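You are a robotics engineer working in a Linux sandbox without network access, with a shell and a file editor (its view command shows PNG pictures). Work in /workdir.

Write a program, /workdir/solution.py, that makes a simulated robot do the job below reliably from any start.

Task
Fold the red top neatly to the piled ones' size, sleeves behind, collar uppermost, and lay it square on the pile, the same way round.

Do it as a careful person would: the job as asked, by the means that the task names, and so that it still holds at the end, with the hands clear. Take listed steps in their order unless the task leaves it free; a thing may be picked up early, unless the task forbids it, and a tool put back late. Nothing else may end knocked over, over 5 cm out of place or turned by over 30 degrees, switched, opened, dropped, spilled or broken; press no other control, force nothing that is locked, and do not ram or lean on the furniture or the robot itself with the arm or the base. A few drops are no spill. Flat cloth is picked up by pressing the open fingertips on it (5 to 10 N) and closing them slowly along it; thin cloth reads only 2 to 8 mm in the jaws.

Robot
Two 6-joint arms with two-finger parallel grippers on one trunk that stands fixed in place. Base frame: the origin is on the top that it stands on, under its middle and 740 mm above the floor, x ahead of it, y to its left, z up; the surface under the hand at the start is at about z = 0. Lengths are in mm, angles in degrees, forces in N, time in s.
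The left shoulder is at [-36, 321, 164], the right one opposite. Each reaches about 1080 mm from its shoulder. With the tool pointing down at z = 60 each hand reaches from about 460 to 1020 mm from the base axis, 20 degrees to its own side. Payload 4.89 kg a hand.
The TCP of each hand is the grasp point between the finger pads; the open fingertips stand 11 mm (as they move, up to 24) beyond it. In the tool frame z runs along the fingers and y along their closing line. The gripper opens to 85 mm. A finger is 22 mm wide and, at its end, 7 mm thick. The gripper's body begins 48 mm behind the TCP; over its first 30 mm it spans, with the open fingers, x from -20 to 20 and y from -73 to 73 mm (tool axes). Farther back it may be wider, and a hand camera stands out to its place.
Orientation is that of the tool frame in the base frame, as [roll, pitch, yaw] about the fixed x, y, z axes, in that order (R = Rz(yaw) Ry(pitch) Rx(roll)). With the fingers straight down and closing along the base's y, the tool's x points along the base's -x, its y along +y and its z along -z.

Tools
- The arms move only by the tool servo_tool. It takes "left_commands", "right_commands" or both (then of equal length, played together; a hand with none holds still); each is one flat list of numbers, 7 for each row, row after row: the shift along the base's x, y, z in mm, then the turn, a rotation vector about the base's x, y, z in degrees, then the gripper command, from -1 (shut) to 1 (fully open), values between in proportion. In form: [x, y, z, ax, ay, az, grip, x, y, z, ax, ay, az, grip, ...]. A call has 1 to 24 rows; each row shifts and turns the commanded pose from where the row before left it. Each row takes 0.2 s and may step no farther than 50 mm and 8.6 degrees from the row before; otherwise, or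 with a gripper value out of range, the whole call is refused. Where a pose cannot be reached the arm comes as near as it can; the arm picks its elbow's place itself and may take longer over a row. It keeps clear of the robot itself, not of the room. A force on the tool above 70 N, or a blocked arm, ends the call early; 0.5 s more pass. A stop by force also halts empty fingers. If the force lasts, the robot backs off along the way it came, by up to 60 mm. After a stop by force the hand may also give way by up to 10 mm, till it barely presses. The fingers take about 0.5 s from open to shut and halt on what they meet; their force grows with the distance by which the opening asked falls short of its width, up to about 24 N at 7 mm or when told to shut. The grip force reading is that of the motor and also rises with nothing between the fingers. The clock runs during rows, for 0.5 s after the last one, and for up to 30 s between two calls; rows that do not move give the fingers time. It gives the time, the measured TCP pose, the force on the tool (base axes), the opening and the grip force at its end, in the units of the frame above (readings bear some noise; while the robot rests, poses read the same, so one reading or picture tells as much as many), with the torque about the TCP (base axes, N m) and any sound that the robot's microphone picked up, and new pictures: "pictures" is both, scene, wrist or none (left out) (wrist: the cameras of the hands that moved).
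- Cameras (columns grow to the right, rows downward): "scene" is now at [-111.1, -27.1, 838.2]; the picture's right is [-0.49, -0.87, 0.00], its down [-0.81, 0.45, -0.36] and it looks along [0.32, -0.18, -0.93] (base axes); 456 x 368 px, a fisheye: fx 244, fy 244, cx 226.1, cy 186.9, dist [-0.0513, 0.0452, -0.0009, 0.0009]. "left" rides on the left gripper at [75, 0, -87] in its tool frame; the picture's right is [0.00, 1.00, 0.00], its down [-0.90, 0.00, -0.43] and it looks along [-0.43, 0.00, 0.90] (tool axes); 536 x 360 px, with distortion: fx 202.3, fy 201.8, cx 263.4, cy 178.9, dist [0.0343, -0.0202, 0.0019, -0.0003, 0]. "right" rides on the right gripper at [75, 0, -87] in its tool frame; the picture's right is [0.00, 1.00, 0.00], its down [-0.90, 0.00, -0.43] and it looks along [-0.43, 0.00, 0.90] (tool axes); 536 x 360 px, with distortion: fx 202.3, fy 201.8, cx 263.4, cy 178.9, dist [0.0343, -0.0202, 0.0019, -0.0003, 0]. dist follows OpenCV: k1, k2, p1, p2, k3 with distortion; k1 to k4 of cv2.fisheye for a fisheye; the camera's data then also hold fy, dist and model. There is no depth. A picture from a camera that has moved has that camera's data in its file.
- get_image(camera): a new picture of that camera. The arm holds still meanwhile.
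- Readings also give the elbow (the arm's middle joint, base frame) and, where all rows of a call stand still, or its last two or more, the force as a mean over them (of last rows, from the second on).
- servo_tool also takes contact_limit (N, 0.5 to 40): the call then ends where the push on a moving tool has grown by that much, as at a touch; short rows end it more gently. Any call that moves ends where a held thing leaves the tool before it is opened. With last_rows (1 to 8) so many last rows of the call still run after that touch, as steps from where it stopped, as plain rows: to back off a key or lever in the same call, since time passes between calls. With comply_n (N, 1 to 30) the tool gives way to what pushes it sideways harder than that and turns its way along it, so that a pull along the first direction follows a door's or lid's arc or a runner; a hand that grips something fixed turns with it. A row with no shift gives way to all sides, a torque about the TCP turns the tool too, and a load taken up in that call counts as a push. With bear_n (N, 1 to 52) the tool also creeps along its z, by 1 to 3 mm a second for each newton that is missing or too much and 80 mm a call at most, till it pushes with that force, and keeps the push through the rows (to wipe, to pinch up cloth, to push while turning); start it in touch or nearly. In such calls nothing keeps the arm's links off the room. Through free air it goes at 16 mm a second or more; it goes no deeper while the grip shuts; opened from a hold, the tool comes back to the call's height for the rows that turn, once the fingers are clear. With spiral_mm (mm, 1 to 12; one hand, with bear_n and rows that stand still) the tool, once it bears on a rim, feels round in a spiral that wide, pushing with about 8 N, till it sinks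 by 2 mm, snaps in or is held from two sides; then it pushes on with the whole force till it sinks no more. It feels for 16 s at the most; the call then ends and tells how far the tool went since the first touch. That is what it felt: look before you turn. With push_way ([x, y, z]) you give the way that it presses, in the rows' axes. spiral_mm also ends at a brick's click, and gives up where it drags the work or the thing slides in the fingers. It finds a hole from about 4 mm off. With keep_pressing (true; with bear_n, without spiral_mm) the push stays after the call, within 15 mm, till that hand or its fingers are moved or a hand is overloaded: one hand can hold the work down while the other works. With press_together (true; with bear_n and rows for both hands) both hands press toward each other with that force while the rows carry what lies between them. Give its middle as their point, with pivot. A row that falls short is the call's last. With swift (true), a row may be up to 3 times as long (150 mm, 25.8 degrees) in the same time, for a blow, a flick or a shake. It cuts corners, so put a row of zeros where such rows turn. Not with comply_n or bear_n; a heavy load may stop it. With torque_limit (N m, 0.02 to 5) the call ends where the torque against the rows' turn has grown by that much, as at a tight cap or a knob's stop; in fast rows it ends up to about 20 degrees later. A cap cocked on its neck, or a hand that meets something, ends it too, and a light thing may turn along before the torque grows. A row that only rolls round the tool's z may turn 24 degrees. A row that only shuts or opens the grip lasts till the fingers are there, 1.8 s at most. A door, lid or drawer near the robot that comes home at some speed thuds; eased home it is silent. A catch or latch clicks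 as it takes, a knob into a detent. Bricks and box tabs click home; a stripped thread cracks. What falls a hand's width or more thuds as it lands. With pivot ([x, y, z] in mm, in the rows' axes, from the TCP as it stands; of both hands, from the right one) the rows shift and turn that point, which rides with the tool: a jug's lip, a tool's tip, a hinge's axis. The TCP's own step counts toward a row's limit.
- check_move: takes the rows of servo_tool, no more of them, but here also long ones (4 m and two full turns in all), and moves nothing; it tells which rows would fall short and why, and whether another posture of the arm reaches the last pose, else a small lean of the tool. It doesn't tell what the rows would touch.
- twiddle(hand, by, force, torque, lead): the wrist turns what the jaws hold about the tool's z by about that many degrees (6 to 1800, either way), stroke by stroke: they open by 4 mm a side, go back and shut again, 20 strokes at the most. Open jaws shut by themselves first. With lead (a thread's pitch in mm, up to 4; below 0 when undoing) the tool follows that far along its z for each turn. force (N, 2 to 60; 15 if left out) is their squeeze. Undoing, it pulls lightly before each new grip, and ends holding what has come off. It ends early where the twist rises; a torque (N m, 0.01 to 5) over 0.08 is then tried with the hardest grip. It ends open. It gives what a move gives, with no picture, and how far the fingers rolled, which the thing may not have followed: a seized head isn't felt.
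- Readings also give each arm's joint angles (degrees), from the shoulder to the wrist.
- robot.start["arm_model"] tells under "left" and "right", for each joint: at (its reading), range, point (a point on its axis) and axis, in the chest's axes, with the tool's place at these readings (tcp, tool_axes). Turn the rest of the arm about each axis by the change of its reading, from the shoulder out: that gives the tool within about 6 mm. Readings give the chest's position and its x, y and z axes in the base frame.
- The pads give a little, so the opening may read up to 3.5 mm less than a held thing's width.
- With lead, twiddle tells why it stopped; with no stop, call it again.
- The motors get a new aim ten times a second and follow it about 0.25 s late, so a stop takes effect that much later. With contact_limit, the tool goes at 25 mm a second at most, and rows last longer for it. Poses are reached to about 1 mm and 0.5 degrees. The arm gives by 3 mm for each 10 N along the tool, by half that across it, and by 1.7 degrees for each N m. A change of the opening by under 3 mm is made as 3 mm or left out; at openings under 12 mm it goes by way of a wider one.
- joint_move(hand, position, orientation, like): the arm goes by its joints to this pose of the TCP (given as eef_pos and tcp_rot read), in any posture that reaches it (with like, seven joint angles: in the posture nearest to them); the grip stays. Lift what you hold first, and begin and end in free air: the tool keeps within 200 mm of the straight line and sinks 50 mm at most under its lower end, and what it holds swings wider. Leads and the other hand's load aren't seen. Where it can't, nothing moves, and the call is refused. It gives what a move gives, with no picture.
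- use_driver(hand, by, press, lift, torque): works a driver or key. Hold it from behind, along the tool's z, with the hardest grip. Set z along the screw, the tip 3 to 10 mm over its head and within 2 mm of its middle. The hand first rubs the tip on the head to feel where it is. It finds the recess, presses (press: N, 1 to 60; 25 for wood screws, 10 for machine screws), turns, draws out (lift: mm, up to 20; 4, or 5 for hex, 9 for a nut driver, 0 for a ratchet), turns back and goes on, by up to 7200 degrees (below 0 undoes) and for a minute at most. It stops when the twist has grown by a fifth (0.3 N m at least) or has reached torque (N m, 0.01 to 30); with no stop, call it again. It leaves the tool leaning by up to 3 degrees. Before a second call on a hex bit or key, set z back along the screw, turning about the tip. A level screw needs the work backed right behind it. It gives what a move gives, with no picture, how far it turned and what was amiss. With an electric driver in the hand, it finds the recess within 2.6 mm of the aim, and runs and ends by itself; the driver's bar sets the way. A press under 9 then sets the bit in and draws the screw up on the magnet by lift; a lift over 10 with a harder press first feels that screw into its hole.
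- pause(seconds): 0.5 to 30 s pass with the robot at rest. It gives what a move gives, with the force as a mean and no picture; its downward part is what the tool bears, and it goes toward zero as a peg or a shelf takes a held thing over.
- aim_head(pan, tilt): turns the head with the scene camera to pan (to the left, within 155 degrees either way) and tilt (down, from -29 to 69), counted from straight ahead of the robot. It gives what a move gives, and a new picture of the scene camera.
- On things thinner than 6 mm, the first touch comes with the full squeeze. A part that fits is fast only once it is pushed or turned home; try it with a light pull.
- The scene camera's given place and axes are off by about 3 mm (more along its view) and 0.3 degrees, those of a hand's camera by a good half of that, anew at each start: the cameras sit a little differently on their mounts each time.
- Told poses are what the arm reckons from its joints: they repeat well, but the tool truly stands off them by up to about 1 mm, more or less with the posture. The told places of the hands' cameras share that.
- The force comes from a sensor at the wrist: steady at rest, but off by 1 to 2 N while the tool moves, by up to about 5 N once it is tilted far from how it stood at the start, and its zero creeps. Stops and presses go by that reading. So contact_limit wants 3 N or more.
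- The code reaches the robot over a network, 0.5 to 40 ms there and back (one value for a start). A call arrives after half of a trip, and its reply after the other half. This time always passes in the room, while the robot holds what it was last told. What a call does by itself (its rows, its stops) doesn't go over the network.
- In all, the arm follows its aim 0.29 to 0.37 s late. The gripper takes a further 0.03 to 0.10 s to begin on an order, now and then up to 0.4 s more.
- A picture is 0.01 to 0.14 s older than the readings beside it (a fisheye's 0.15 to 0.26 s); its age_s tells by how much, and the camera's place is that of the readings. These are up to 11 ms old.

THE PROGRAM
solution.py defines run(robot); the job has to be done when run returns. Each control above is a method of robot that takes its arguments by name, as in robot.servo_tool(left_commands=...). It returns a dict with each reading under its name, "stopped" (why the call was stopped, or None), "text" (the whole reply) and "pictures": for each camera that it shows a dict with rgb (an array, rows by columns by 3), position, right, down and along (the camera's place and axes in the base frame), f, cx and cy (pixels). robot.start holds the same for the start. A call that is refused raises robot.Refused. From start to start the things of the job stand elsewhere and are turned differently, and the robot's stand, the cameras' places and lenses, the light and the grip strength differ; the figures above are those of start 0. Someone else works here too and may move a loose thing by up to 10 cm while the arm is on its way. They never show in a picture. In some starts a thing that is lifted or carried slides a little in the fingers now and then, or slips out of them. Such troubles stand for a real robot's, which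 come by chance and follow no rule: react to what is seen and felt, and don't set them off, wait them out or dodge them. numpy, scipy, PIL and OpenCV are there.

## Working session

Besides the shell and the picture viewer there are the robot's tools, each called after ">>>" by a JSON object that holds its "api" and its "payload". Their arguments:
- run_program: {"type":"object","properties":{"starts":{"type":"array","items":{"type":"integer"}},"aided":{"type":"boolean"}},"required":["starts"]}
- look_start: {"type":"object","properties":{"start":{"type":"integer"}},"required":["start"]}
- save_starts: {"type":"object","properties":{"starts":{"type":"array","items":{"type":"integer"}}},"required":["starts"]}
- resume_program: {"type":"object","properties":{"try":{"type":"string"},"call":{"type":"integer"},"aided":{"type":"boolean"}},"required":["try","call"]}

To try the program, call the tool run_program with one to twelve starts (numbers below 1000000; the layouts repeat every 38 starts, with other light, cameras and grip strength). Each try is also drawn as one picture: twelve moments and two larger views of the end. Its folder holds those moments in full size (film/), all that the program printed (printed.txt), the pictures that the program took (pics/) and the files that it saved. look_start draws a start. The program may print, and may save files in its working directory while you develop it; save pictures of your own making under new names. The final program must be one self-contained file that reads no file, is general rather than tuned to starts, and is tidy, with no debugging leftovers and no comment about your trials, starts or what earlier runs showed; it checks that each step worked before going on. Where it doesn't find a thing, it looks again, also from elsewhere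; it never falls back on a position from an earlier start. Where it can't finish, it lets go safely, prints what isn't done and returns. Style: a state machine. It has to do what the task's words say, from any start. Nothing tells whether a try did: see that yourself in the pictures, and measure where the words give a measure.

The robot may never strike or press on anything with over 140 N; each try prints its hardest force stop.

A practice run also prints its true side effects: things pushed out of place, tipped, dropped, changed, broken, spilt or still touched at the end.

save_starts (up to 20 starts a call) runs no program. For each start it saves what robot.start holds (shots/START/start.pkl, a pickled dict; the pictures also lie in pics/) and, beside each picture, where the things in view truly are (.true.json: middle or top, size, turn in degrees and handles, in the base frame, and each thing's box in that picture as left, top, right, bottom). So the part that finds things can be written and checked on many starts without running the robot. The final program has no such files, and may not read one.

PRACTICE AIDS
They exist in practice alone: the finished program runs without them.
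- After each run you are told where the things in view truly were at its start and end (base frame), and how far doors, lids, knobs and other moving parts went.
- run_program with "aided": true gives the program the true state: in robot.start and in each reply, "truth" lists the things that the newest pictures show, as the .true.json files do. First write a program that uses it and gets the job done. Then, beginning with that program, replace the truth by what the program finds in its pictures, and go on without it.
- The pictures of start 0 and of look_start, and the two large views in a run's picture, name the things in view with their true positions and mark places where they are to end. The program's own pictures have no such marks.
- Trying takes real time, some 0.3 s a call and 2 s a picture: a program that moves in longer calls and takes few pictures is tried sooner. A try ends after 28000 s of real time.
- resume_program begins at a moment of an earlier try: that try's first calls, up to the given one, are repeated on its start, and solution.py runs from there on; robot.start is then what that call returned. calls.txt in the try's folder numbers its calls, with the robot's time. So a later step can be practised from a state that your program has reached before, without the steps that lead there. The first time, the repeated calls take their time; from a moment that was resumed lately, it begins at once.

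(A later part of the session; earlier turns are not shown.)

View /workdir/dev/v.png

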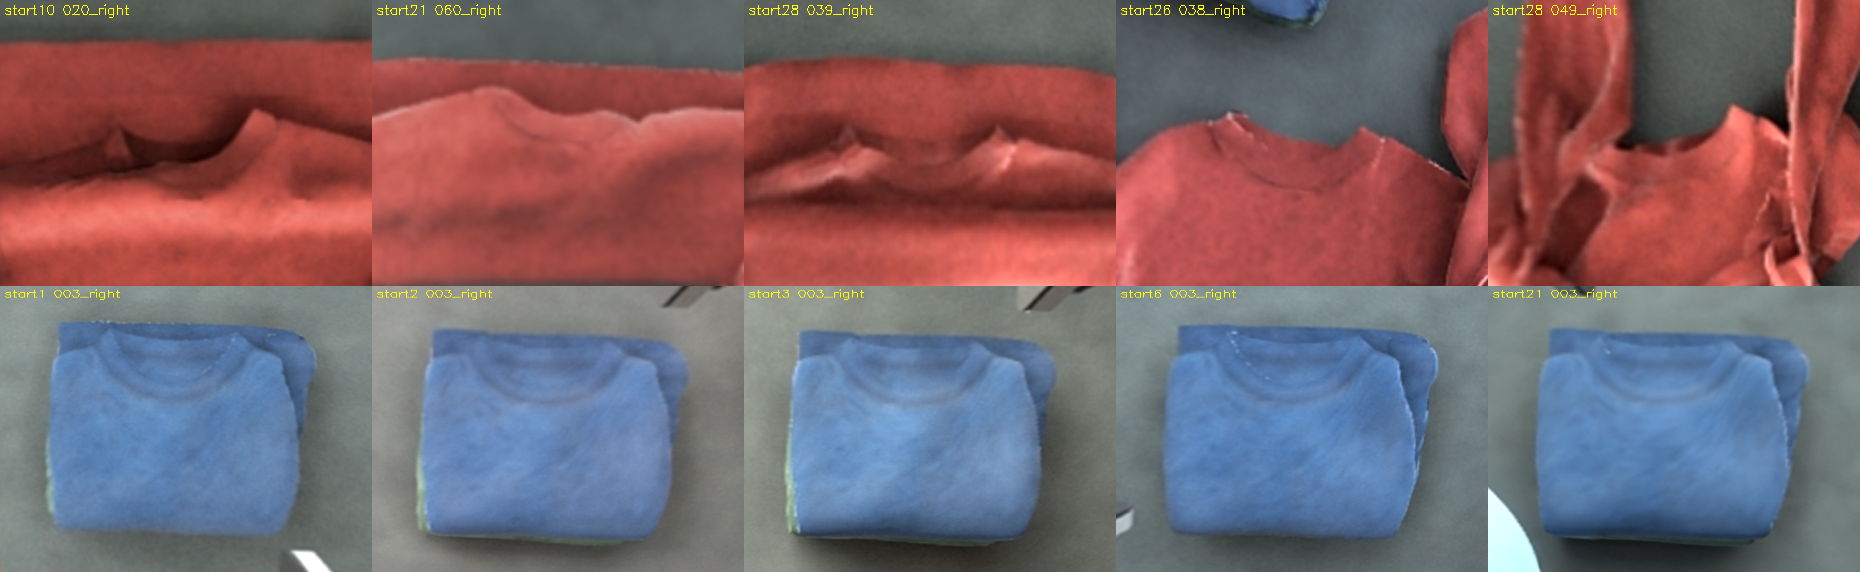

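```bash
cd /workdir; ls; wc -l src/*.py dev/*.py; cat src/a_base.py
```

```text
dev
pics
runs
shots
solution.py
src
start0
  408 src/a_base.py
  202 src/b_arms.py
  237 src/c_see.py
  278 src/d_job.py
   62 src/z_dev.py
    5 dev/build.py
   16 dev/col.py
   46 dev/e1.py
   67 dev/e2.py
   30 dev/e3.py
    9 dev/e4.py
   12 dev/e5.py
   22 dev/e6.py
   18 dev/e7.py
   19 dev/fit.py
   19 dev/fit2.py
   25 dev/fit3.py
   23 dev/geo.py
   24 dev/kin.py
    9 dev/l.py
  110 dev/lib0.py
   13 dev/mo.py
   26 dev/mock.py
    0 dev/mock_more.py
   19 dev/mont.py
   19 dev/rooms.py
   17 dev/st.py
   11 dev/stand.py
   11 dev/t1.py
   20 dev/t2.py
   18 dev/t3.py
    8 dev/t4.py
   13 dev/t5.py
   12 dev/tops.py
   16 dev/tv.py
 1844 total
"""Fold the red top and lay it on the pile.

The top is shaken out by hanging it from its cuffs and then from its hem, laid face
down, folded in at the sides and in half, and carried to the pile. Lengths are in mm
and angles in degrees, in the base frame.
"""
import functools
import itertools
from dataclasses import dataclass, field, replace

import cv2
import numpy as np
from scipy import ndimage
from scipy.spatial.transform import Rotation

# The top, lying flat.
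BODY_LENGTH, HEM_WIDTH, ARM_SPAN = 415.0, 283.0, 810.0

LEFT, RIGHT = 'left', 'right'
HANDS = (LEFT, RIGHT)
SIDE = {LEFT: 1, RIGHT: -1}
OTHER = {LEFT: RIGHT, RIGHT: LEFT}


class Setback(Exception):
    """A step did not work."""


# ---------------------------------------------------------------- plane geometry

def toward(angle):
    return np.array([np.cos(np.radians(angle)), np.sin(np.radians(angle))])


def heading(vector):
    return float(np.degrees(np.arctan2(vector[1], vector[0])))


def wrap(angle, near=0.0, period=360.0):
    return (angle - near + period / 2) % period - period / 2 + near


def length(vector):
    return np.linalg.norm(vector, axis=-1)


def at(xy, z):
    return np.array([xy[0], xy[1], z], float)


@dataclass
class Frame:
    """Axes on the table: `along` the heading and `across` it, to the left."""
    origin: np.ndarray
    heading: float

    @property
    def axes(self):
        return np.array([toward(self.heading), toward(self.heading + 90)])

    def place(self, along, across=0.0):
        return self.origin + np.stack(np.broadcast_arrays(along, across), -1) @ self.axes

    def local(self, xy):
        return (np.asarray(xy)[..., :2] - self.origin) @ self.axes.T

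    def moved(self, along=0.0, across=0.0, turn=0.0):
        return Frame(self.place(along, across), self.heading + turn)


# ---------------------------------------------------------------- model of the robot

ARM_BASE = np.array([60.0, 420.0, 164.0])
UPPER_ARM, FOREARM, WRIST_LINK, TOOL_LENGTH = 425.0, 392.0, 100.0, 242.0
RADIUS = dict(fingers=32, body=56, flange=52, camera=32, wrist=60, knuckle=60, forearm=55,
              elbow=75, upper=78, shoulder=88, base=92, pole=28, foot=45)
TRUNK = dict(pole=((0, 0, 100), (-160, 0, 800)), foot=((-45, 0, 60), (45, 0, 60)))
HAND_PARTS = ('fingers', 'body', 'flange', 'camera', 'wrist', 'knuckle')
SELF_PAIRS = (list(itertools.product(HAND_PARTS, ('upper', 'shoulder', 'base')))
              + list(itertools.product(('fingers', 'body', 'camera'), ('forearm',)))
              + list(itertools.product(HAND_PARTS + ('forearm', 'elbow', 'upper'), ('pole',)))
              + list(itertools.product(HAND_PARTS, ('foot',))))
ARM_PAIRS = list(itertools.product(HAND_PARTS + ('forearm',), HAND_PARTS + ('forearm', 'elbow')))


def finger_reach(width):
    """How far the fingertips stand beyond the TCP at this opening."""
    return np.sqrt(57.5 ** 2 - (width / 2 - 5) ** 2) - 33.2


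def tool_turn(yaw, leans):
    """Fingers down and closing across `yaw`, the wrist then tipped toward each lean."""
    leans = np.atleast_2d(leans)
    tip = Rotation.from_rotvec(np.c_[-leans[:, 1], leans[:, 0], 0 * leans[:, 0]], degrees=True)
    return tip.as_matrix() @ Rotation.from_euler('yz', [180, yaw], degrees=True).as_matrix()


def tcp_for(point, turns, width, standoff=0.0):
    """The TCP that puts the lowest corner of the fingertips at the height of `point`."""
    tcp = point - turns[..., 2] * (finger_reach(width) + standoff)
    tcp[..., 2] += 11 * abs(turns[..., 2, 0]) + (width / 2 + 3) * abs(turns[..., 2, 1])
    return tcp


def dot(a, b):
    return a[0] * b[0] + a[1] * b[1] + a[2] * b[2]


def link_distance(one, two):
    u, v, w = one[1] - one[0], two[1] - two[0], one[0] - two[0]
    uu, uv, vv, uw, vw = dot(u, u), dot(u, v), dot(v, v), dot(u, w), dot(v, w)
    s = np.clip((uv * vw - vv * uw) / (uu * vv - uv * uv + 1), 0, 1)
    t = np.clip((uv * s + vw) / vv, 0, 1)
    s = np.clip((uv * t - uw) / uu, 0, 1)
    gap = w + s * u - t * v
    return np.sqrt(dot(gap, gap))


def posture(hand, tcps, turns):
    """Joint angles, room left in the joints (mm) and link segments for many tool poses."""
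    mirror = np.array([[1], [SIDE[hand]], [1]], np.float32)
    tcp, x, z = (v.T.astype(np.float32) * mirror for v in (tcps, turns[:, :, 0], turns[:, :, 2]))
    base, up = ARM_BASE.astype(np.float32)[:, None], np.float32([[0], [0], [1]])
    wrist = tcp - TOOL_LENGTH * z
    radius = np.hypot(*(wrist - base)[:2])
    pan = -np.arctan2(wrist[1] - base[1], wrist[0] - base[0]) - np.arcsin(np.minimum(134 / radius, 1))
    ahead = np.array([np.cos(pan), -np.sin(pan), 0 * pan])
    outward = np.array([np.sin(pan), np.cos(pan), 0 * pan])
    link = np.cross(z, outward, axis=0)
    sine = np.sqrt(dot(link, link))
    link = link / (sine + 1e-6)
    knuckle = wrist - WRIST_LINK * link
    far, high = dot(knuckle - base, ahead), knuckle[2] - base[2]
    span = np.hypot(far, high)
    bend = np.arccos(np.clip((span ** 2 - UPPER_ARM ** 2 - FOREARM ** 2) / (2 * UPPER_ARM * FOREARM), -1, 1))
    lift = np.arctan2(far, high) - np.arctan2(FOREARM * np.sin(bend), UPPER_ARM + FOREARM * np.cos(bend))
    elbow = base + UPPER_ARM * (np.sin(lift) * ahead + np.cos(lift) * up)
    joints = np.degrees([pan, lift, bend, np.arctan2(link[2], dot(link, ahead)) + lift + bend,
                         np.arctan2(sine, dot(z, outward)),
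                         np.arctan2(dot(np.cross(link, x, axis=0), z), -dot(link, x))])
    joints[3] = wrap(joints[3], 103)
    room = np.min([radius - 160, UPPER_ARM + FOREARM - 5 - span, 3 * (160 - joints[2]),
                   3 * (joints[1] + 90), 3 * (165 - abs(joints[3] - 103)),
                   3 * (78 - abs(joints[4] - 90)), 3 * (174 - abs(joints[5]))], 0)
    camera, shoulder, hub = tcp + 75 * x, base - 138 * outward, base + 0 * tcp
    links = dict(fingers=(tcp + 15 * z, tcp - 50 * z), body=(tcp - 60 * z, tcp - 130 * z),
                 flange=(tcp - 170 * z, wrist), camera=(camera - 87 * z, camera - 95 * z),
                 wrist=(wrist, knuckle), knuckle=(knuckle, knuckle + 127 * outward),
                 forearm=(knuckle + 127 * outward, elbow - 7 * outward),
                 elbow=(elbow - 138 * outward, elbow - 7 * outward),
                 upper=(shoulder, elbow - 138 * outward), shoulder=(hub, shoulder),
                 base=(hub, hub * (1 - up)))
    return joints, room, {name: np.array(ends) * mirror for name, ends in links.items()}


def clearance(one, two, pairs):
    return np.min([link_distance(one[a], two[b]) - RADIUS[a] - RADIUS[b] for a, b in pairs], 0)


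# ---------------------------------------------------------------- the room

@dataclass
class Edge:
    """An edge of the table; `normal` points off it."""
    normal: np.ndarray
    offset: float
    walled: bool = False

    def inside(self, xy):
        return self.offset - np.asarray(xy) @ self.normal


@dataclass
class Pile:
    """The top of the pile; the frame's heading runs from the fold to the collar."""
    frame: Frame
    length: float
    width: float
    height: float

    def distance(self, xy):
        beyond = abs(self.frame.local(xy)) - [self.length / 2, self.width / 2]
        return length(np.maximum(beyond, 0)) + np.minimum(beyond.max(-1), 0)


@dataclass
class Room:
    edges: list = field(default_factory=list)
    pile: Pile = None
    pan_limit: dict = field(default_factory=lambda: dict.fromkeys(HANDS, 150.0))

    def on_table(self, xy):
        return np.min([edge.inside(xy) for edge in self.edges], 0)

    def off_robot(self, xy):
        xy = np.asarray(xy)
        foot = np.hypot(xy[..., 0] - np.clip(xy[..., 0], -45, 45), xy[..., 1]) - RADIUS['foot']
        return np.minimum(foot, np.hypot(xy[..., 0] - ARM_BASE[0], abs(xy[..., 1]) - ARM_BASE[1]) - 85)

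    def free(self, xy):
        """Distance from a place on the table to whatever bounds the work space."""
        return np.min([self.on_table(xy), self.off_robot(xy), self.pile.distance(xy), 400 - abs(xy[..., 1])], 0)

    def gap(self, hand, joints, links):
        gaps = [4 * (self.pan_limit[hand] - joints[0])]
        for name, radius in (('body', 28), ('flange', 48), ('camera', 26), ('wrist', 58), ('knuckle', 58)):
            for end in links[name]:
                gap = end[2] - radius
                if self.pile is not None:
                    beside = np.maximum(self.pile.distance(end[:2].T), 0)
                    gap = np.minimum(gap, np.hypot(beside, np.maximum(end[2] - self.pile.height, 0)) - radius)
                gaps.append(gap)
        for edge in self.edges:
            if edge.walled:
                gaps += [edge.inside(links[name][1][:2].T) + 25 - RADIUS[name]
                         for name in HAND_PARTS + ('elbow', 'upper')]
        return np.min(gaps, 0)


# ---------------------------------------------------------------- motion planning

LEVEL, FREE, ANY = 'level', 'free', 'any'
LEAN_GRID = np.array([(7.5 * i + 3.75 * (j % 2), 6.5 * j) for i in range(-12, 13) for j in range(-13, 14)])
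LEAN_GRID = LEAN_GRID[length(LEAN_GRID) < 84]


@dataclass
class Way:
    """A waypoint of the fingertips. The planner picks the wrist's lean: with the closing
    line LEVEL, moderately FREE, or ANY; a vector fixes it. With a standoff the fingers
    point at the place from that far away. No rows: a point passed on the way."""
    point: np.ndarray
    yaw: float
    lean: object = FREE
    width: float = 0.0
    speed: float = 48.0
    rows: int = 1
    standoff: float = 0.0

    def pose(self):
        turn = tool_turn(self.yaw, self.lean)[0]
        return tcp_for(self.point, turn, self.width, self.standoff), turn

    def raised(self, height, **changes):
        return replace(self, point=self.point + [0, 0, height], **changes)

    def leans(self):
        if not isinstance(self.lean, str):
            return np.atleast_2d(self.lean).astype(float)
        if self.lean == LEVEL:
            return np.arange(-60, 66, 5)[:, None] * toward(self.yaw)
        return LEAN_GRID if self.lean == ANY else LEAN_GRID[length(LEAN_GRID) < 62]


def refine(tracks, spacing=90.0, turn=30.0):
    """Add waypoints, in step for both hands, so that none lies far from the one before."""
    fine = {hand: [ways[0]] for hand, ways in tracks.items()}
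    for i in range(1, len(next(iter(tracks.values())))):
        legs = {hand: ways[i - 1:i + 1] for hand, ways in tracks.items()}
        parts = int(np.ceil(max(max(length(b.point - a.point) / spacing, abs(b.yaw - a.yaw) / turn, 1)
                                for a, b in legs.values())))
        for hand, (a, b) in legs.items():
            lean = ANY if any(isinstance(w.lean, str) and w.lean == ANY for w in (a, b)) else FREE
            fine[hand] += [Way(a.point + (b.point - a.point) * f, a.yaw + (b.yaw - a.yaw) * f, lean,
                               a.width + (b.width - a.width) * f, b.speed, 0)
                           for f in np.arange(1, parts) / parts] + [b]
    return fine


def tightness(gap):
    return (np.maximum(22 - gap, 0) / 8) ** 2 + 30 * np.maximum(4 - gap, 0) ** 0.5


class Track:
    """All the leans that one hand may take along its waypoints, and what each costs."""

    def __init__(self, room, hand, ways):
        self.hand, self.ways = hand, ways
        leans = [way.leans() for way in ways]
        turns = [tool_turn(way.yaw, lean) for way, lean in zip(ways, leans)]
        tcps = np.concatenate([tcp_for(way.point, turn, way.width, way.standoff)
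                               for way, turn in zip(ways, turns)])
        stage = np.repeat(np.arange(len(ways)), [len(lean) for lean in leans])
        leans, turns = np.concatenate(leans), np.concatenate(turns)
        joints, slack, links = posture(hand, tcps, turns)
        trunk = {name: np.float32(ends)[:, :, None] for name, ends in TRUNK.items()}
        gap = np.min([slack, room.gap(hand, joints, links), clearance(links, {**links, **trunk}, SELF_PAIRS)], 0)
        best = np.array([gap[stage == i].max() for i in range(len(ways))])
        keep = gap >= np.minimum(best[stage] - 20, 0)
        self.stage, self.leans, self.gap, self.joints = stage[keep], leans[keep], gap[keep], joints.T[keep]
        self.links = {name: ends[..., keep] for name, ends in links.items()}
        self.cost = (length(self.leans) / 40) ** 2 + 2 * turns[keep, 2, 1] ** 2 + tightness(self.gap)
        self.groups = [np.flatnonzero(self.stage == i) for i in range(len(ways))]

    def steps(self):
        return [self.step_cost(a, b) for a, b in zip(self.groups, self.groups[1:])]

    def step_cost(self, a, b):
        tip = ((self.leans[a, None] - self.leans[b]) ** 2).sum(-1)
        jump = abs(self.joints[a, None, 3::2] - self.joints[b, 3::2]).max(-1)
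        return tip / 200 + np.maximum(jump - 60, 0) ** 2 / 20

    def solve(self, rival=None):
        """The cheapest choice of leans, given the other arm's links at each waypoint."""
        cost, gap = self.cost, self.gap
        if rival is not None:
            stage = np.minimum(self.stage, rival['wrist'].shape[-1] - 1)
            apart = clearance(self.links, {name: ends[..., stage] for name, ends in rival.items()}, ARM_PAIRS)
            cost, gap = cost + tightness(apart), np.minimum(gap, apart)
        total, back = cost[self.groups[0]], []
        for step, group in zip(self.steps, self.groups[1:]):
            through = total[:, None] + step
            back.append(through.argmin(0))
            total = through.min(0) + cost[group]
        choice = [total.argmin()]
        for pointers in reversed(back):
            choice.append(pointers[choice[-1]])
        picks = np.array([group[i] for group, i in zip(self.groups, reversed(choice))])
        wraps = len(picks) > 1 and abs(np.diff(self.joints[picks], axis=0)).max() > 120
        return Plan({self.hand: [replace(way, lean=self.leans[i]) for way, i in zip(self.ways, picks)]},
                    total.min(), -99.0 if wraps else gap[picks].min(),
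                    {name: ends[..., picks] for name, ends in self.links.items()})


@dataclass
class Plan:
    ways: dict
    cost: float
    gap: float
    links: dict = None

    @property
    def sound(self):
        return self.gap > -4


def plan_together(left, right):
    """Let two tracks give way to each other in turn."""
    best = None
    for first, second in ((left, right), (right, left)):
        two = second.solve(first.solve().links)
        one = first.solve(two.links)
        two = second.solve(one.links)
        plan = Plan({**one.ways, **two.ways}, one.cost + two.cost, min(one.gap, two.gap))
        if best is None or plan.cost < best.cost:
            best = plan
        if best.gap > 10:
            break
    return best


def flipped(ways, turn):
    return [replace(way, yaw=way.yaw + turn) for way in ways]


def plan_tracks(room, tracks, rival=None, flips=(0,)):
    """Plan the tracks of one or both hands; `flips` are the turns of the grip to try."""
    options = {hand: [Track(room, hand, flipped(ways, turn)) for turn in flips] for hand, ways in tracks.items()}
    if len(options) == 1:
        return min((track.solve(rival) for track in next(iter(options.values()))), key=lambda plan: plan.cost)
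    alone = {track: track.solve().cost for hand in HANDS for track in options[hand]}
    best = None
    for pair in sorted(itertools.product(options[LEFT], options[RIGHT]), key=lambda p: alone[p[0]] + alone[p[1]]):
        if best is None or alone[pair[0]] + alone[pair[1]] < 0.8 * best.cost:
            plan = plan_together(*pair)
            best = plan if best is None or plan.cost < best.cost else best
    return best


class Places:
    """Chooses where on the table a step is done."""

    GRID = np.mgrid[40:860:20, -440:480:20].reshape(2, -1).T.astype(float)

    def __init__(self, room):
        self.room = room
        cells = np.mgrid[0:881:40, -480:481:40]
        leans = np.array([size * toward(way) for size in (15, 35, 55) for way in range(0, 360, 45)])
        self.effort = {}
        for hand in HANDS:
            track = Track(room, hand, [Way(at(xy, 0), -90 * SIDE[hand], leans) for xy in cells.reshape(2, -1).T])
            self.effort[hand] = np.reshape([track.cost[group].min() for group in track.groups], cells.shape[1:])

    def reach(self, hand, xy):
        """Roughly how hard it is for a hand to work at places on the table."""
        return ndimage.map_coordinates(np.minimum(self.effort[hand], 200), ((xy + [0, 480]) / 40).T, order=1, cval=200)

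    def choose(self, needs, headings, poses, bias=None, tries=5):
        """The best frame and its cost. `needs` lists (along, across, room wanted, weight);
        `poses(frame)` lists the key poses of the hands there."""
        needs, found = np.array(needs, float), []
        for angle in headings:
            origin = Frame(np.zeros(2), angle)
            free = self.room.free(self.GRID[:, None] + origin.place(needs[:, 0], needs[:, 1]))
            cramp = (needs[:, 3] * (np.maximum(needs[:, 2] - free, 0) / 10) ** 2).max(1)
            cramp = cramp + (0 if bias is None else bias(self.GRID, angle))
            rough = cramp + sum(self.reach(hand, self.GRID + way.point[:2]) / (1 + way.point[2] / 100)
                                for pose in poses(origin) for hand, way in pose.items())
            for _ in range(2):
                i = rough.argmin()
                found.append((rough[i], cramp[i], Frame(self.GRID[i], angle)))
                rough = np.where(length(self.GRID - self.GRID[i]) < 35, np.inf, rough)
        rated = [(cramp + sum(plan_tracks(self.room, {hand: [way] for hand, way in pose.items()}, flips=(0, 180)).cost
                              for pose in poses(frame)), frame)
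                 for _, cramp, frame in sorted(found, key=lambda option: option[0])[:tries]]
        cost, frame = min(rated, key=lambda option: option[0])
        return frame, cost
```

```bash
cd /workdir; cat src/b_arms.py src/c_see.py
```

```text
# ---------------------------------------------------------------- moving the hands

OPEN, FAST = 85.0, 120.0
TRAVEL_HEIGHT = 115.0
HOLDS = 0.6  # a wider opening of shut fingers means that they hold cloth


def way_of(tcp, turn, width):
    """The waypoint that stands for a tool pose."""
    back = -turn[:, 2]
    lean = np.degrees(np.arccos(np.clip(back[2], -1, 1))) * toward(heading(back))
    upright = tool_turn(0, lean)[0].T @ turn
    return Way(tcp - tcp_for(np.zeros(3), turn, width), -heading(upright[:, 0]), lean, width)


def blend(ways, times, time):
    """The tool pose and opening at a moment of a planned path."""
    point, yaw, lean, width = (np.array([np.interp(time, times, column) for column in np.atleast_2d(values.T)])
                               for values in (np.array([getattr(way, name) for way in ways], float)
                                              for name in ('point', 'yaw', 'lean', 'width')))
    return (*Way(point, yaw[0], lean, width[0]).pose(), width[0])


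def step_between(one, two):
    return np.r_[two[0] - one[0], Rotation.from_matrix(two[1] @ one[1].T).as_rotvec(degrees=True)]


def rows_needed(step, speed):
    return max(length(step[:3]) / speed, length(step[3:]) / (8.4 * max(1, speed / 48)))


def sample(paths):
    """Rows of servo_tool along the planned paths of one or both hands."""
    lead = next(iter(paths.values()))
    poses = {hand: [way.pose() for way in ways] for hand, ways in paths.items()}
    times = np.cumsum([0] + [max(rows_needed(step_between(*p[i - 1:i + 1]), lead[i].speed) + 1e-6
                                 for p in poses.values()) for i in range(1, len(lead))])
    stops = [0] + [i for i in range(1, len(lead)) if lead[i].rows or i == len(lead) - 1]
    rows = {hand: [] for hand in paths}
    for start, end in zip(stops, stops[1:]):
        for count in itertools.count(max(lead[end].rows, int(np.ceil(times[end] - times[start] - 0.15)), 1)):
            part = {}
            for hand, ways in paths.items():
                marks = [blend(ways, times, t) for t in np.linspace(times[start], times[end], count + 1)]
                part[hand] = [np.r_[step_between(a, b), b[2] / 42.5 - 1] for a, b in zip(marks, marks[1:])]
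            if all(rows_needed(row[:6], 146) <= 1 for new in part.values() for row in new):
                break
        for hand in paths:
            rows[hand] += part[hand]
    return rows


class Arms:
    """Plans and plays moves, and keeps the commanded poses and the newest readings."""

    def __init__(self, robot, room):
        self.robot, self.room = robot, room
        self.reading, self.pictures = robot.start, {}
        self.here, self.holding = {}, set()
        for hand in HANDS:
            self.settle(hand, min(self.opening(hand), OPEN))

    def opening(self, hand):
        return self.reading[hand + '_width']

    def measured(self, hand):
        return (np.array(self.reading[hand + '_eef_pos'], float),
                Rotation.from_euler('xyz', self.reading[hand + '_tcp_rot'], degrees=True).as_matrix())

    def settle(self, hand, width):
        """Go on from where the hand really is."""
        way = way_of(*self.measured(hand), width)
        self.here[hand] = replace(way, yaw=wrap(way.yaw, self.here.get(hand, way).yaw))

    def links(self, hand):
        tcp, turn = self.here[hand].pose()
        return posture(hand, tcp[None], turn[None])[2]

    def rival(self, hands):
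        return self.links(OTHER[next(iter(hands))]) if len(hands) == 1 else None

    def plan(self, tracks, flips=(0,)):
        return plan_tracks(self.room, refine(tracks), self.rival(tracks), flips)

    def plan_on(self, tracks):
        """Plan from where the hands are."""
        return self.plan({hand: [self.here[hand], *ways] for hand, ways in tracks.items()})

    def play(self, paths, pictures=None, **options):
        """Move through waypoints with fixed leans. Tells why the move was stopped, if it was."""
        rows = sample({hand: [self.here[hand], *ways] for hand, ways in paths.items()})
        count = len(next(iter(rows.values())))
        for first in range(0, count, 24):
            call = {hand + '_commands': np.ravel(part[first:first + 24]).tolist() for hand, part in rows.items()}
            if any(rows_needed(row[:6], 48) > 1.01 for part in rows.values() for row in part[first:first + 24]):
                call['swift'] = True
            if pictures and first + 24 >= count:
                call['pictures'] = pictures
            self.reading = self.robot.servo_tool(**call, **options)
            self.pictures = self.reading.get('pictures') or {}
            if self.reading['stopped']:
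                break
        for hand, ways in paths.items():
            self.here[hand] = replace(ways[-1], rows=1)
            astray = length(self.measured(hand)[0] - ways[-1].pose()[0])
            if self.reading['stopped'] or astray > 15:
                note('ASTRAY', hand, round(astray), ways[-1])  #D
                self.settle(hand, ways[-1].width)
        if any(self.opening(hand) < HOLDS for hand in self.holding):
            raise Setback('the cloth slipped out of the fingers')
        return self.reading['stopped']

    def run(self, paths, pictures=None):
        stopped = self.play(paths, pictures)
        if stopped:
            raise Setback(f'a move was stopped: {stopped}')

    def follow(self, plan, pictures=None):
        explain(self, plan)  #D
        self.run({hand: ways[1:] for hand, ways in plan.ways.items()}, pictures)

    def carry(self, tracks, pictures=None):
        self.follow(self.plan_on(tracks), pictures)

    def routes(self, hand, goal, detour):
        """Ways to a goal through free air: up, across and down, turning either way round."""
        start = self.here[hand]
        rise, arrive = (way.raised(max(TRAVEL_HEIGHT - way.point[2], 0), lean=ANY, width=goal.width,
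                                   speed=FAST, rows=0) for way in (start, goal))
        arrive = arrive if arrive.point[2] > goal.point[2] else replace(arrive, lean=goal.lean)
        rise = rise if rise.point[2] > start.point[2] else replace(rise, lean=start.lean, width=start.width)
        near = wrap(goal.yaw, start.yaw)
        for yaw in (near, near - np.copysign(360, near - start.yaw)):
            middle = (rise.point + arrive.point) / 2 if detour is None else detour * [1, SIDE[hand], 1]
            yield [replace(rise, width=start.width),
                   Way(middle, (start.yaw + yaw) / 2, ANY, goal.width, FAST, 0),
                   replace(arrive, yaw=yaw), replace(goal, yaw=yaw, speed=FAST, rows=1)]

    def route(self, goals):
        best = None
        for detour in (None, np.array([480.0, 260.0, 330.0])):
            tracks = {}
            for hand, goal in goals.items():
                options = []
                for ways in self.routes(hand, goal, detour):
                    plan = plan_tracks(self.room, refine({hand: [self.here[hand], *ways]}))
                    options.append((plan.cost, ways))
                    if plan.gap > 0:
                        break
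                tracks[hand] = min(options, key=lambda option: option[0])[1]
            plan = self.plan_on(tracks)
            best = plan if best is None or plan.cost < best.cost else best
            if best.sound:
                break
        return best

    def travel(self, goals, pictures=None):
        """Bring empty hands to their goals, one after the other if they would meet."""
        plan = self.route(goals)
        if plan.sound or len(goals) == 1:
            return self.follow(plan, pictures)
        for hand in sorted(goals, key=lambda h: self.route({h: goals[h]}).cost):
            self.follow(self.route({hand: goals[hand]}), pictures)

    def rest(self, hand):
        return Way(np.array([450.0, 470.0 * SIDE[hand], 330.0]), 0.0, (0.0, 0.0), self.here[hand].width)

    def park(self, hands=HANDS, pictures=None):
        self.travel({hand: self.rest(hand) for hand in hands}, pictures)

    def view(self, hand, point, distance, yaw, flips=(0, 180)):
        """A pose from which the hand's camera has a point in the middle of its free view."""
        goal = Way(point, yaw, FREE, OPEN, standoff=distance - 100)
        way = plan_tracks(self.room, {hand: [goal]}, self.links(OTHER[hand]), flips).ways[hand][0]
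        return way_of(*way.pose(), OPEN)

    def pinch(self, grips):
        """Set the open fingertips on the cloth at the planned grips and shut them."""
        idle = {hand: self.rest(hand) for hand in HANDS if hand not in grips and hand not in self.holding}
        self.travel({**idle, **{hand: way.raised(45) for hand, way in grips.items()}})
        grips = {hand: replace(way, yaw=self.here[hand].yaw, speed=48, rows=1) for hand, way in grips.items()}
        self.run({hand: [way.raised(10), way, way, replace(way, width=0)] for hand, way in grips.items()})
        self.holding |= {hand for hand in grips if self.opening(hand) >= HOLDS}
        if not self.holding >= set(grips):
            raise Setback('a pinch caught no cloth')

    def release(self, hands, width=24.0, height=70.0, pictures=None):
        """Open a little and draw the fingers out upward."""
        self.holding -= set(hands)
        opened = {hand: replace(self.here[hand], width=width, speed=48) for hand in hands}
        self.carry({hand: [way.raised(0.5), way.raised(0.5), way.raised(30, rows=0), way.raised(height, lean=ANY)]
                    for hand, way in opened.items()}, pictures)

    def look(self, camera):
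        if camera not in self.pictures:
            self.pictures = {**self.pictures, **self.robot.get_image(camera=camera)['pictures']}
        return self.pictures[camera]

    def aim_head(self, pan, tilt):
        self.pictures = self.robot.aim_head(pan=pan, tilt=tilt)['pictures']


# ---------------------------------------------------------------- seeing

FINGER_ROW = 0.56  # below this share of a hand camera's picture the fingers are in the way


def project(camera, points):
    """Pixel columns and rows of points; far off the picture for those out of view."""
    ray = np.asarray(points, float) - camera['position']
    x, y, z = (ray @ np.asarray(camera[axis]) for axis in ('right', 'down', 'along'))
    k = camera['dist']
    if camera['model'] == 'fisheye':
        radius = np.hypot(x, y) + 1e-9
        angle = np.arctan2(radius, z)
        scale = angle * np.polyval([*k[3::-1], 1], angle ** 2) / radius
        u, v, visible = x * scale, y * scale, angle < 1.3
    else:
        x, y = x / np.maximum(z, 1), y / np.maximum(z, 1)
        r2 = np.minimum(x * x + y * y, 9)
        scale = np.polyval([k[4], k[1], k[0], 1], r2)
        u = x * scale + 2 * k[2] * x * y + k[3] * (r2 + 2 * x * x)
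        v = y * scale + k[2] * (r2 + 2 * y * y) + 2 * k[3] * x * y
        visible = (z > 1) & (r2 < 3.3)
    return (np.where(visible, camera['cx'] + camera['f'] * u, -1e3).astype(np.float32),
            np.where(visible, camera['cy'] + camera['fy'] * v, -1e3).astype(np.float32))


def open_view(arms, name):
    """The pixels of a camera that the robot does not hide."""
    camera = arms.look(name)
    clear = np.ones(camera['rgb'].shape[:2], np.uint8)
    if name != 'scene':
        clear[int(FINGER_ROW * len(clear)):] = 0
    links = [(part, ends[..., 0]) for hand in HANDS if hand != name for part, ends in arms.links(hand).items()]
    for part, ends in links + [(part, np.array(ends)) for part, ends in TRUNK.items()]:
        points = np.linspace(*ends, 14)
        for u, v, distance in zip(*project(camera, points), length(points - camera['position'])):
            if u > -900 and distance > 200:
                cv2.circle(clear, (int(u), int(v)), int(0.9 * RADIUS[part] * camera['f'] / distance), 0, -1)
    return clear


def tints(rgb):
    """Redness and blueness as log ratios to green, and the log of green."""
    red, green, blue = np.log(np.moveaxis(np.maximum(rgb, 0).astype(np.float32), -1, 0) + 4)
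    return np.stack([red - green, blue - green, green], -1)


def table_tint(arms, name, clear):
    """The tints of the bare table in a camera's newest picture."""
    camera = arms.look(name)
    xy = np.mgrid[-100:900:12, -500:500:12].reshape(2, -1).T
    xy = xy[arms.room.on_table(xy) > 20] if arms.room.edges else xy[length(xy - [150, 0]) < 260]
    u, v = (np.round(c).astype(int) for c in project(camera, np.c_[xy, np.zeros(len(xy))]))
    inside = (u >= 0) & (v >= 0) & (u < clear.shape[1]) & (v < clear.shape[0])
    u, v = u[inside], v[inside]
    samples = tints(camera['rgb'][v, u][clear[v, u] > 0])
    grey = samples[(abs(samples[:, 0] + 0.06) < 0.2) & (abs(samples[:, 1]) < 0.17)]
    return np.median(grey, 0) if len(grey) > 10 else np.array([-0.06, 0.0, 4.6])


class Sheet:
    """A camera's newest picture as seen from straight above, on a grid in a frame.

    Rows run along the frame and columns across it; tints are relative to the table."""

    def __init__(self, arms, name, frame, along, across, step, height=0.0):
        self.frame, self.step = frame, step
        self.along, self.across = np.arange(*along, step), np.arange(*across, step)
        self.xy = frame.place(self.along[:, None], self.across)
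        camera, clear = arms.look(name), open_view(arms, name)
        pixels = project(camera, np.dstack([self.xy, np.full(self.xy.shape[:2], height)]))
        self.seen = cv2.remap(clear, *pixels, cv2.INTER_NEAREST) > 0
        self.rgb = cv2.remap(camera['rgb'].astype(np.float32), *pixels, cv2.INTER_CUBIC)
        self.tint = tints(self.rgb) - table_tint(arms, name, clear)
        self.on_table = arms.room.on_table(self.xy) > 0 if arms.room.edges else self.seen

    def filled_from(self, other):
        """Take what this view does not show from another view on the same grid."""
        self.tint = np.where(self.seen[..., None], self.tint, other.tint)
        self.rgb = np.where(self.seen[..., None], self.rgb, other.rgb)  #D
        self.seen = self.seen | other.seen
        return self

    def smooth(self, sigma):
        return np.moveaxis(cv2.GaussianBlur(self.tint, (0, 0), max(sigma / self.step, 0.5)), -1, 0)

    def red(self):
        redness, blueness, _ = self.smooth(1.2)
        return self.largest((redness > 0.42) & (blueness > -0.22) & self.seen & self.on_table, 5)

    def blue(self):
        redness, blueness, _ = self.smooth(1.5)
        return self.largest((blueness > 0.16) & (redness < -0.05) & (redness > -0.6) & self.seen & self.on_table, 9)

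    def disc(self, diameter):
        size = 2 * int(diameter / self.step / 2) + 1
        return cv2.getStructuringElement(cv2.MORPH_ELLIPSE, (size, size))

    def largest(self, mask, speck):
        mask = cv2.morphologyEx(mask.astype(np.uint8), cv2.MORPH_CLOSE, self.disc(speck))
        labels, count = ndimage.label(cv2.morphologyEx(mask, cv2.MORPH_OPEN, self.disc(speck)))
        if not count:
            return labels > 0
        return ndimage.binary_fill_holes(labels == np.bincount(labels.flat)[1:].argmax() + 1)

    def area(self, mask):
        return mask.sum() * self.step ** 2

    def outline(self, mask):
        """The border of a region as points one step apart, anticlockwise seen from above."""
        contour = max(cv2.findContours(mask.astype(np.uint8), cv2.RETR_EXTERNAL, cv2.CHAIN_APPROX_NONE)[0], key=len)
        points = ndimage.gaussian_filter1d(self.xy[contour[:, 0, 1], contour[:, 0, 0]], 1.0, axis=0, mode='wrap')
        points = np.r_[points, points[:1]]
        run = np.r_[0, np.cumsum(length(np.diff(points, axis=0)))]
        return np.column_stack([np.interp(np.arange(0, run[-1], self.step), run, c) for c in points.T])


BASE = Frame(np.zeros(2), 0.0)


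def overview(arms, height=0.0):
    return Sheet(arms, 'scene', BASE, (-400, 1000), (-900, 700), 4, height)


def find_edges(sheet):
    """The table's edges, from its wooden rim; the window stands behind the brightest one."""
    redness, blueness, brightness = sheet.smooth(2)
    wood = (redness > 0.14) & (redness < 0.7) & (blueness < -0.13) & sheet.seen
    bare = (abs(redness) < 0.13) & (abs(blueness) < 0.11) & sheet.seen
    rows, columns = np.nonzero(wood & ~cv2.morphologyEx(wood.astype(np.uint8), cv2.MORPH_OPEN, sheet.disc(38)).astype(bool))

    def shifted(image, shift):
        i, j = np.round(shift / sheet.step).astype(int)
        return image[np.clip(rows + i, 0, image.shape[0] - 1), np.clip(columns + j, 0, image.shape[1] - 1)]

    def rim(angle):
        normal = toward(angle)
        offsets = sheet.xy[rows, columns] @ normal
        votes = shifted(bare, -24 * normal) & shifted(bare, -60 * normal) & (offsets > 10)
        counts = ndimage.uniform_filter1d(np.bincount((offsets[votes] / 4).astype(int), minlength=4) * 3.0, 3)
        return counts.max(), 4 * counts.argmax() + 2, votes & (abs(offsets - 4 * counts.argmax()) < 14)

    first = max(np.arange(0, 360, 0.5), key=lambda angle: rim(angle)[0])
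    edges, light = [], []
    for angle in first + np.arange(0, 360, 90):
        count, offset, votes = rim(angle)
        if count > 110:
            edges.append(Edge(toward(angle), offset - 4.0))
            light.append(np.median(shifted(brightness, 90 * toward(angle))[votes]))
    if edges and max(light) > 0.15:
        edges[int(np.argmax(light))].walled = True
    return edges


def find_pan_limits(sheet):
    """How far each shoulder may swing inward before it meets the brush stand's spindle."""
    redness, blueness, _ = sheet.smooth(3)
    plate = sheet.largest((redness < -0.45) & (abs(blueness) < 0.2) & sheet.seen & sheet.on_table, 12)
    limits = dict.fromkeys(HANDS, 150.0)
    if sheet.area(plate) > 3000:
        spindle = np.array(cv2.minAreaRect(sheet.xy[plate].astype(np.float32))[0])
        note('spindle', spindle, sheet.area(plate))  #D
        for hand in HANDS:
            away = spindle * [1, SIDE[hand]] - ARM_BASE[:2]
            if length(away) < 228 and away[0] < 0:
                limits[hand] = heading(-away[::-1]) - 17.5
    return limits


def fit_rectangle(sheet, mask, near):
    """Frame, length and width of the rectangle that fits a region, headed within 45 degrees of `near`."""
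    border = sheet.outline(mask)
    rough = cv2.minAreaRect(border.astype(np.float32))
    frame = Frame(np.array(rough[0]), wrap(rough[2], near, 90))
    for _ in range(2):
        local = frame.local(border)
        half, sides, slopes = abs(local).max(0), [], []
        for axis, sign in itertools.product((0, 1), (-1, 1)):
            on = (sign * local[:, axis] > 0.4 * half[axis]) & (abs(local[:, 1 - axis]) < 0.7 * half[1 - axis])
            if on.sum() < 5:
                return frame, 2 * half[0], 2 * half[1]
            sides.append(np.median(local[on, axis]))
            slopes.append(np.polyfit(local[on, 1 - axis], local[on, axis], 1)[0] * (2 * axis - 1))
        frame = frame.moved((sides[0] + sides[1]) / 2, (sides[2] + sides[3]) / 2, np.degrees(np.median(slopes)))
    return frame, sides[1] - sides[0] + sheet.step, sides[3] - sides[2] + sheet.step


def hanging_length(arms, hand):
    """How far the cloth hangs below a hand; None if its end does not show against the table."""
    top = arms.here[hand].point
    camera = arms.look('scene')
    sheet = overview(arms)
    points = sheet.xy[sheet.red()] - camera['position'][:2]
    below = top[:2] - camera['position'][:2]
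    share = points @ below / np.maximum(length(points), 1) ** 2
    on_line = length(points * share[:, None] - below) < 80
    if on_line.sum() < 25:
        return None
    return top[2] - camera['position'][2] * (1 - min(np.sort(share[on_line])[-5], 1))


def find_tip(sheet, mask, away):
    """Where to pinch the end of the cloth that lies farthest from `away`, its heading, and the end."""
    points = sheet.xy[mask]
    end = points[length(points - away).argmax()]
    near, farther = (points[length(points - end) < reach].mean(0) for reach in (48, 110))
    return near, heading(farther - near), end


def find_corners(sheet, mask, leg=36.0):
    """The outward corners of a region's border, with its directions before and after each."""
    border = sheet.outline(mask)
    count = int(leg / sheet.step)
    before, after = border - np.roll(border, count, 0), np.roll(border, -count, 0) - border
    turn = wrap(np.degrees(np.arctan2(after[:, 1], after[:, 0]) - np.arctan2(before[:, 1], before[:, 0])))
    peaks = np.flatnonzero((turn == ndimage.maximum_filter1d(turn, count, mode='wrap')) & (turn > 32))
    return border, peaks, turn


def find_hem(sheet, mask):
    """The hem as a frame in its middle that heads into the cloth, its width, and how ill it fits."""
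    border, peaks, turn = find_corners(sheet, mask)
    best = None
    for i, j in itertools.permutations(peaks, 2):
        width = length(border[j] - border[i])
        run = (j - i) % len(border)
        if not 0.68 * HEM_WIDTH < width < 1.1 * HEM_WIDTH or run * sheet.step > 1.35 * width:
            continue
        frame = Frame((border[i] + border[j]) / 2, heading(border[j] - border[i]) + 90)
        edge = frame.local(np.roll(border, -i, 0)[:run])
        misfit = (((width - HEM_WIDTH) / 18) ** 2 + np.mean(edge[:, 0] ** 2) / 150
                  + ((turn[i] - 82) / 28) ** 2 + ((turn[j] - 82) / 28) ** 2)
        if best is None or misfit < best[2]:
            best = frame, width, misfit
    return best
```

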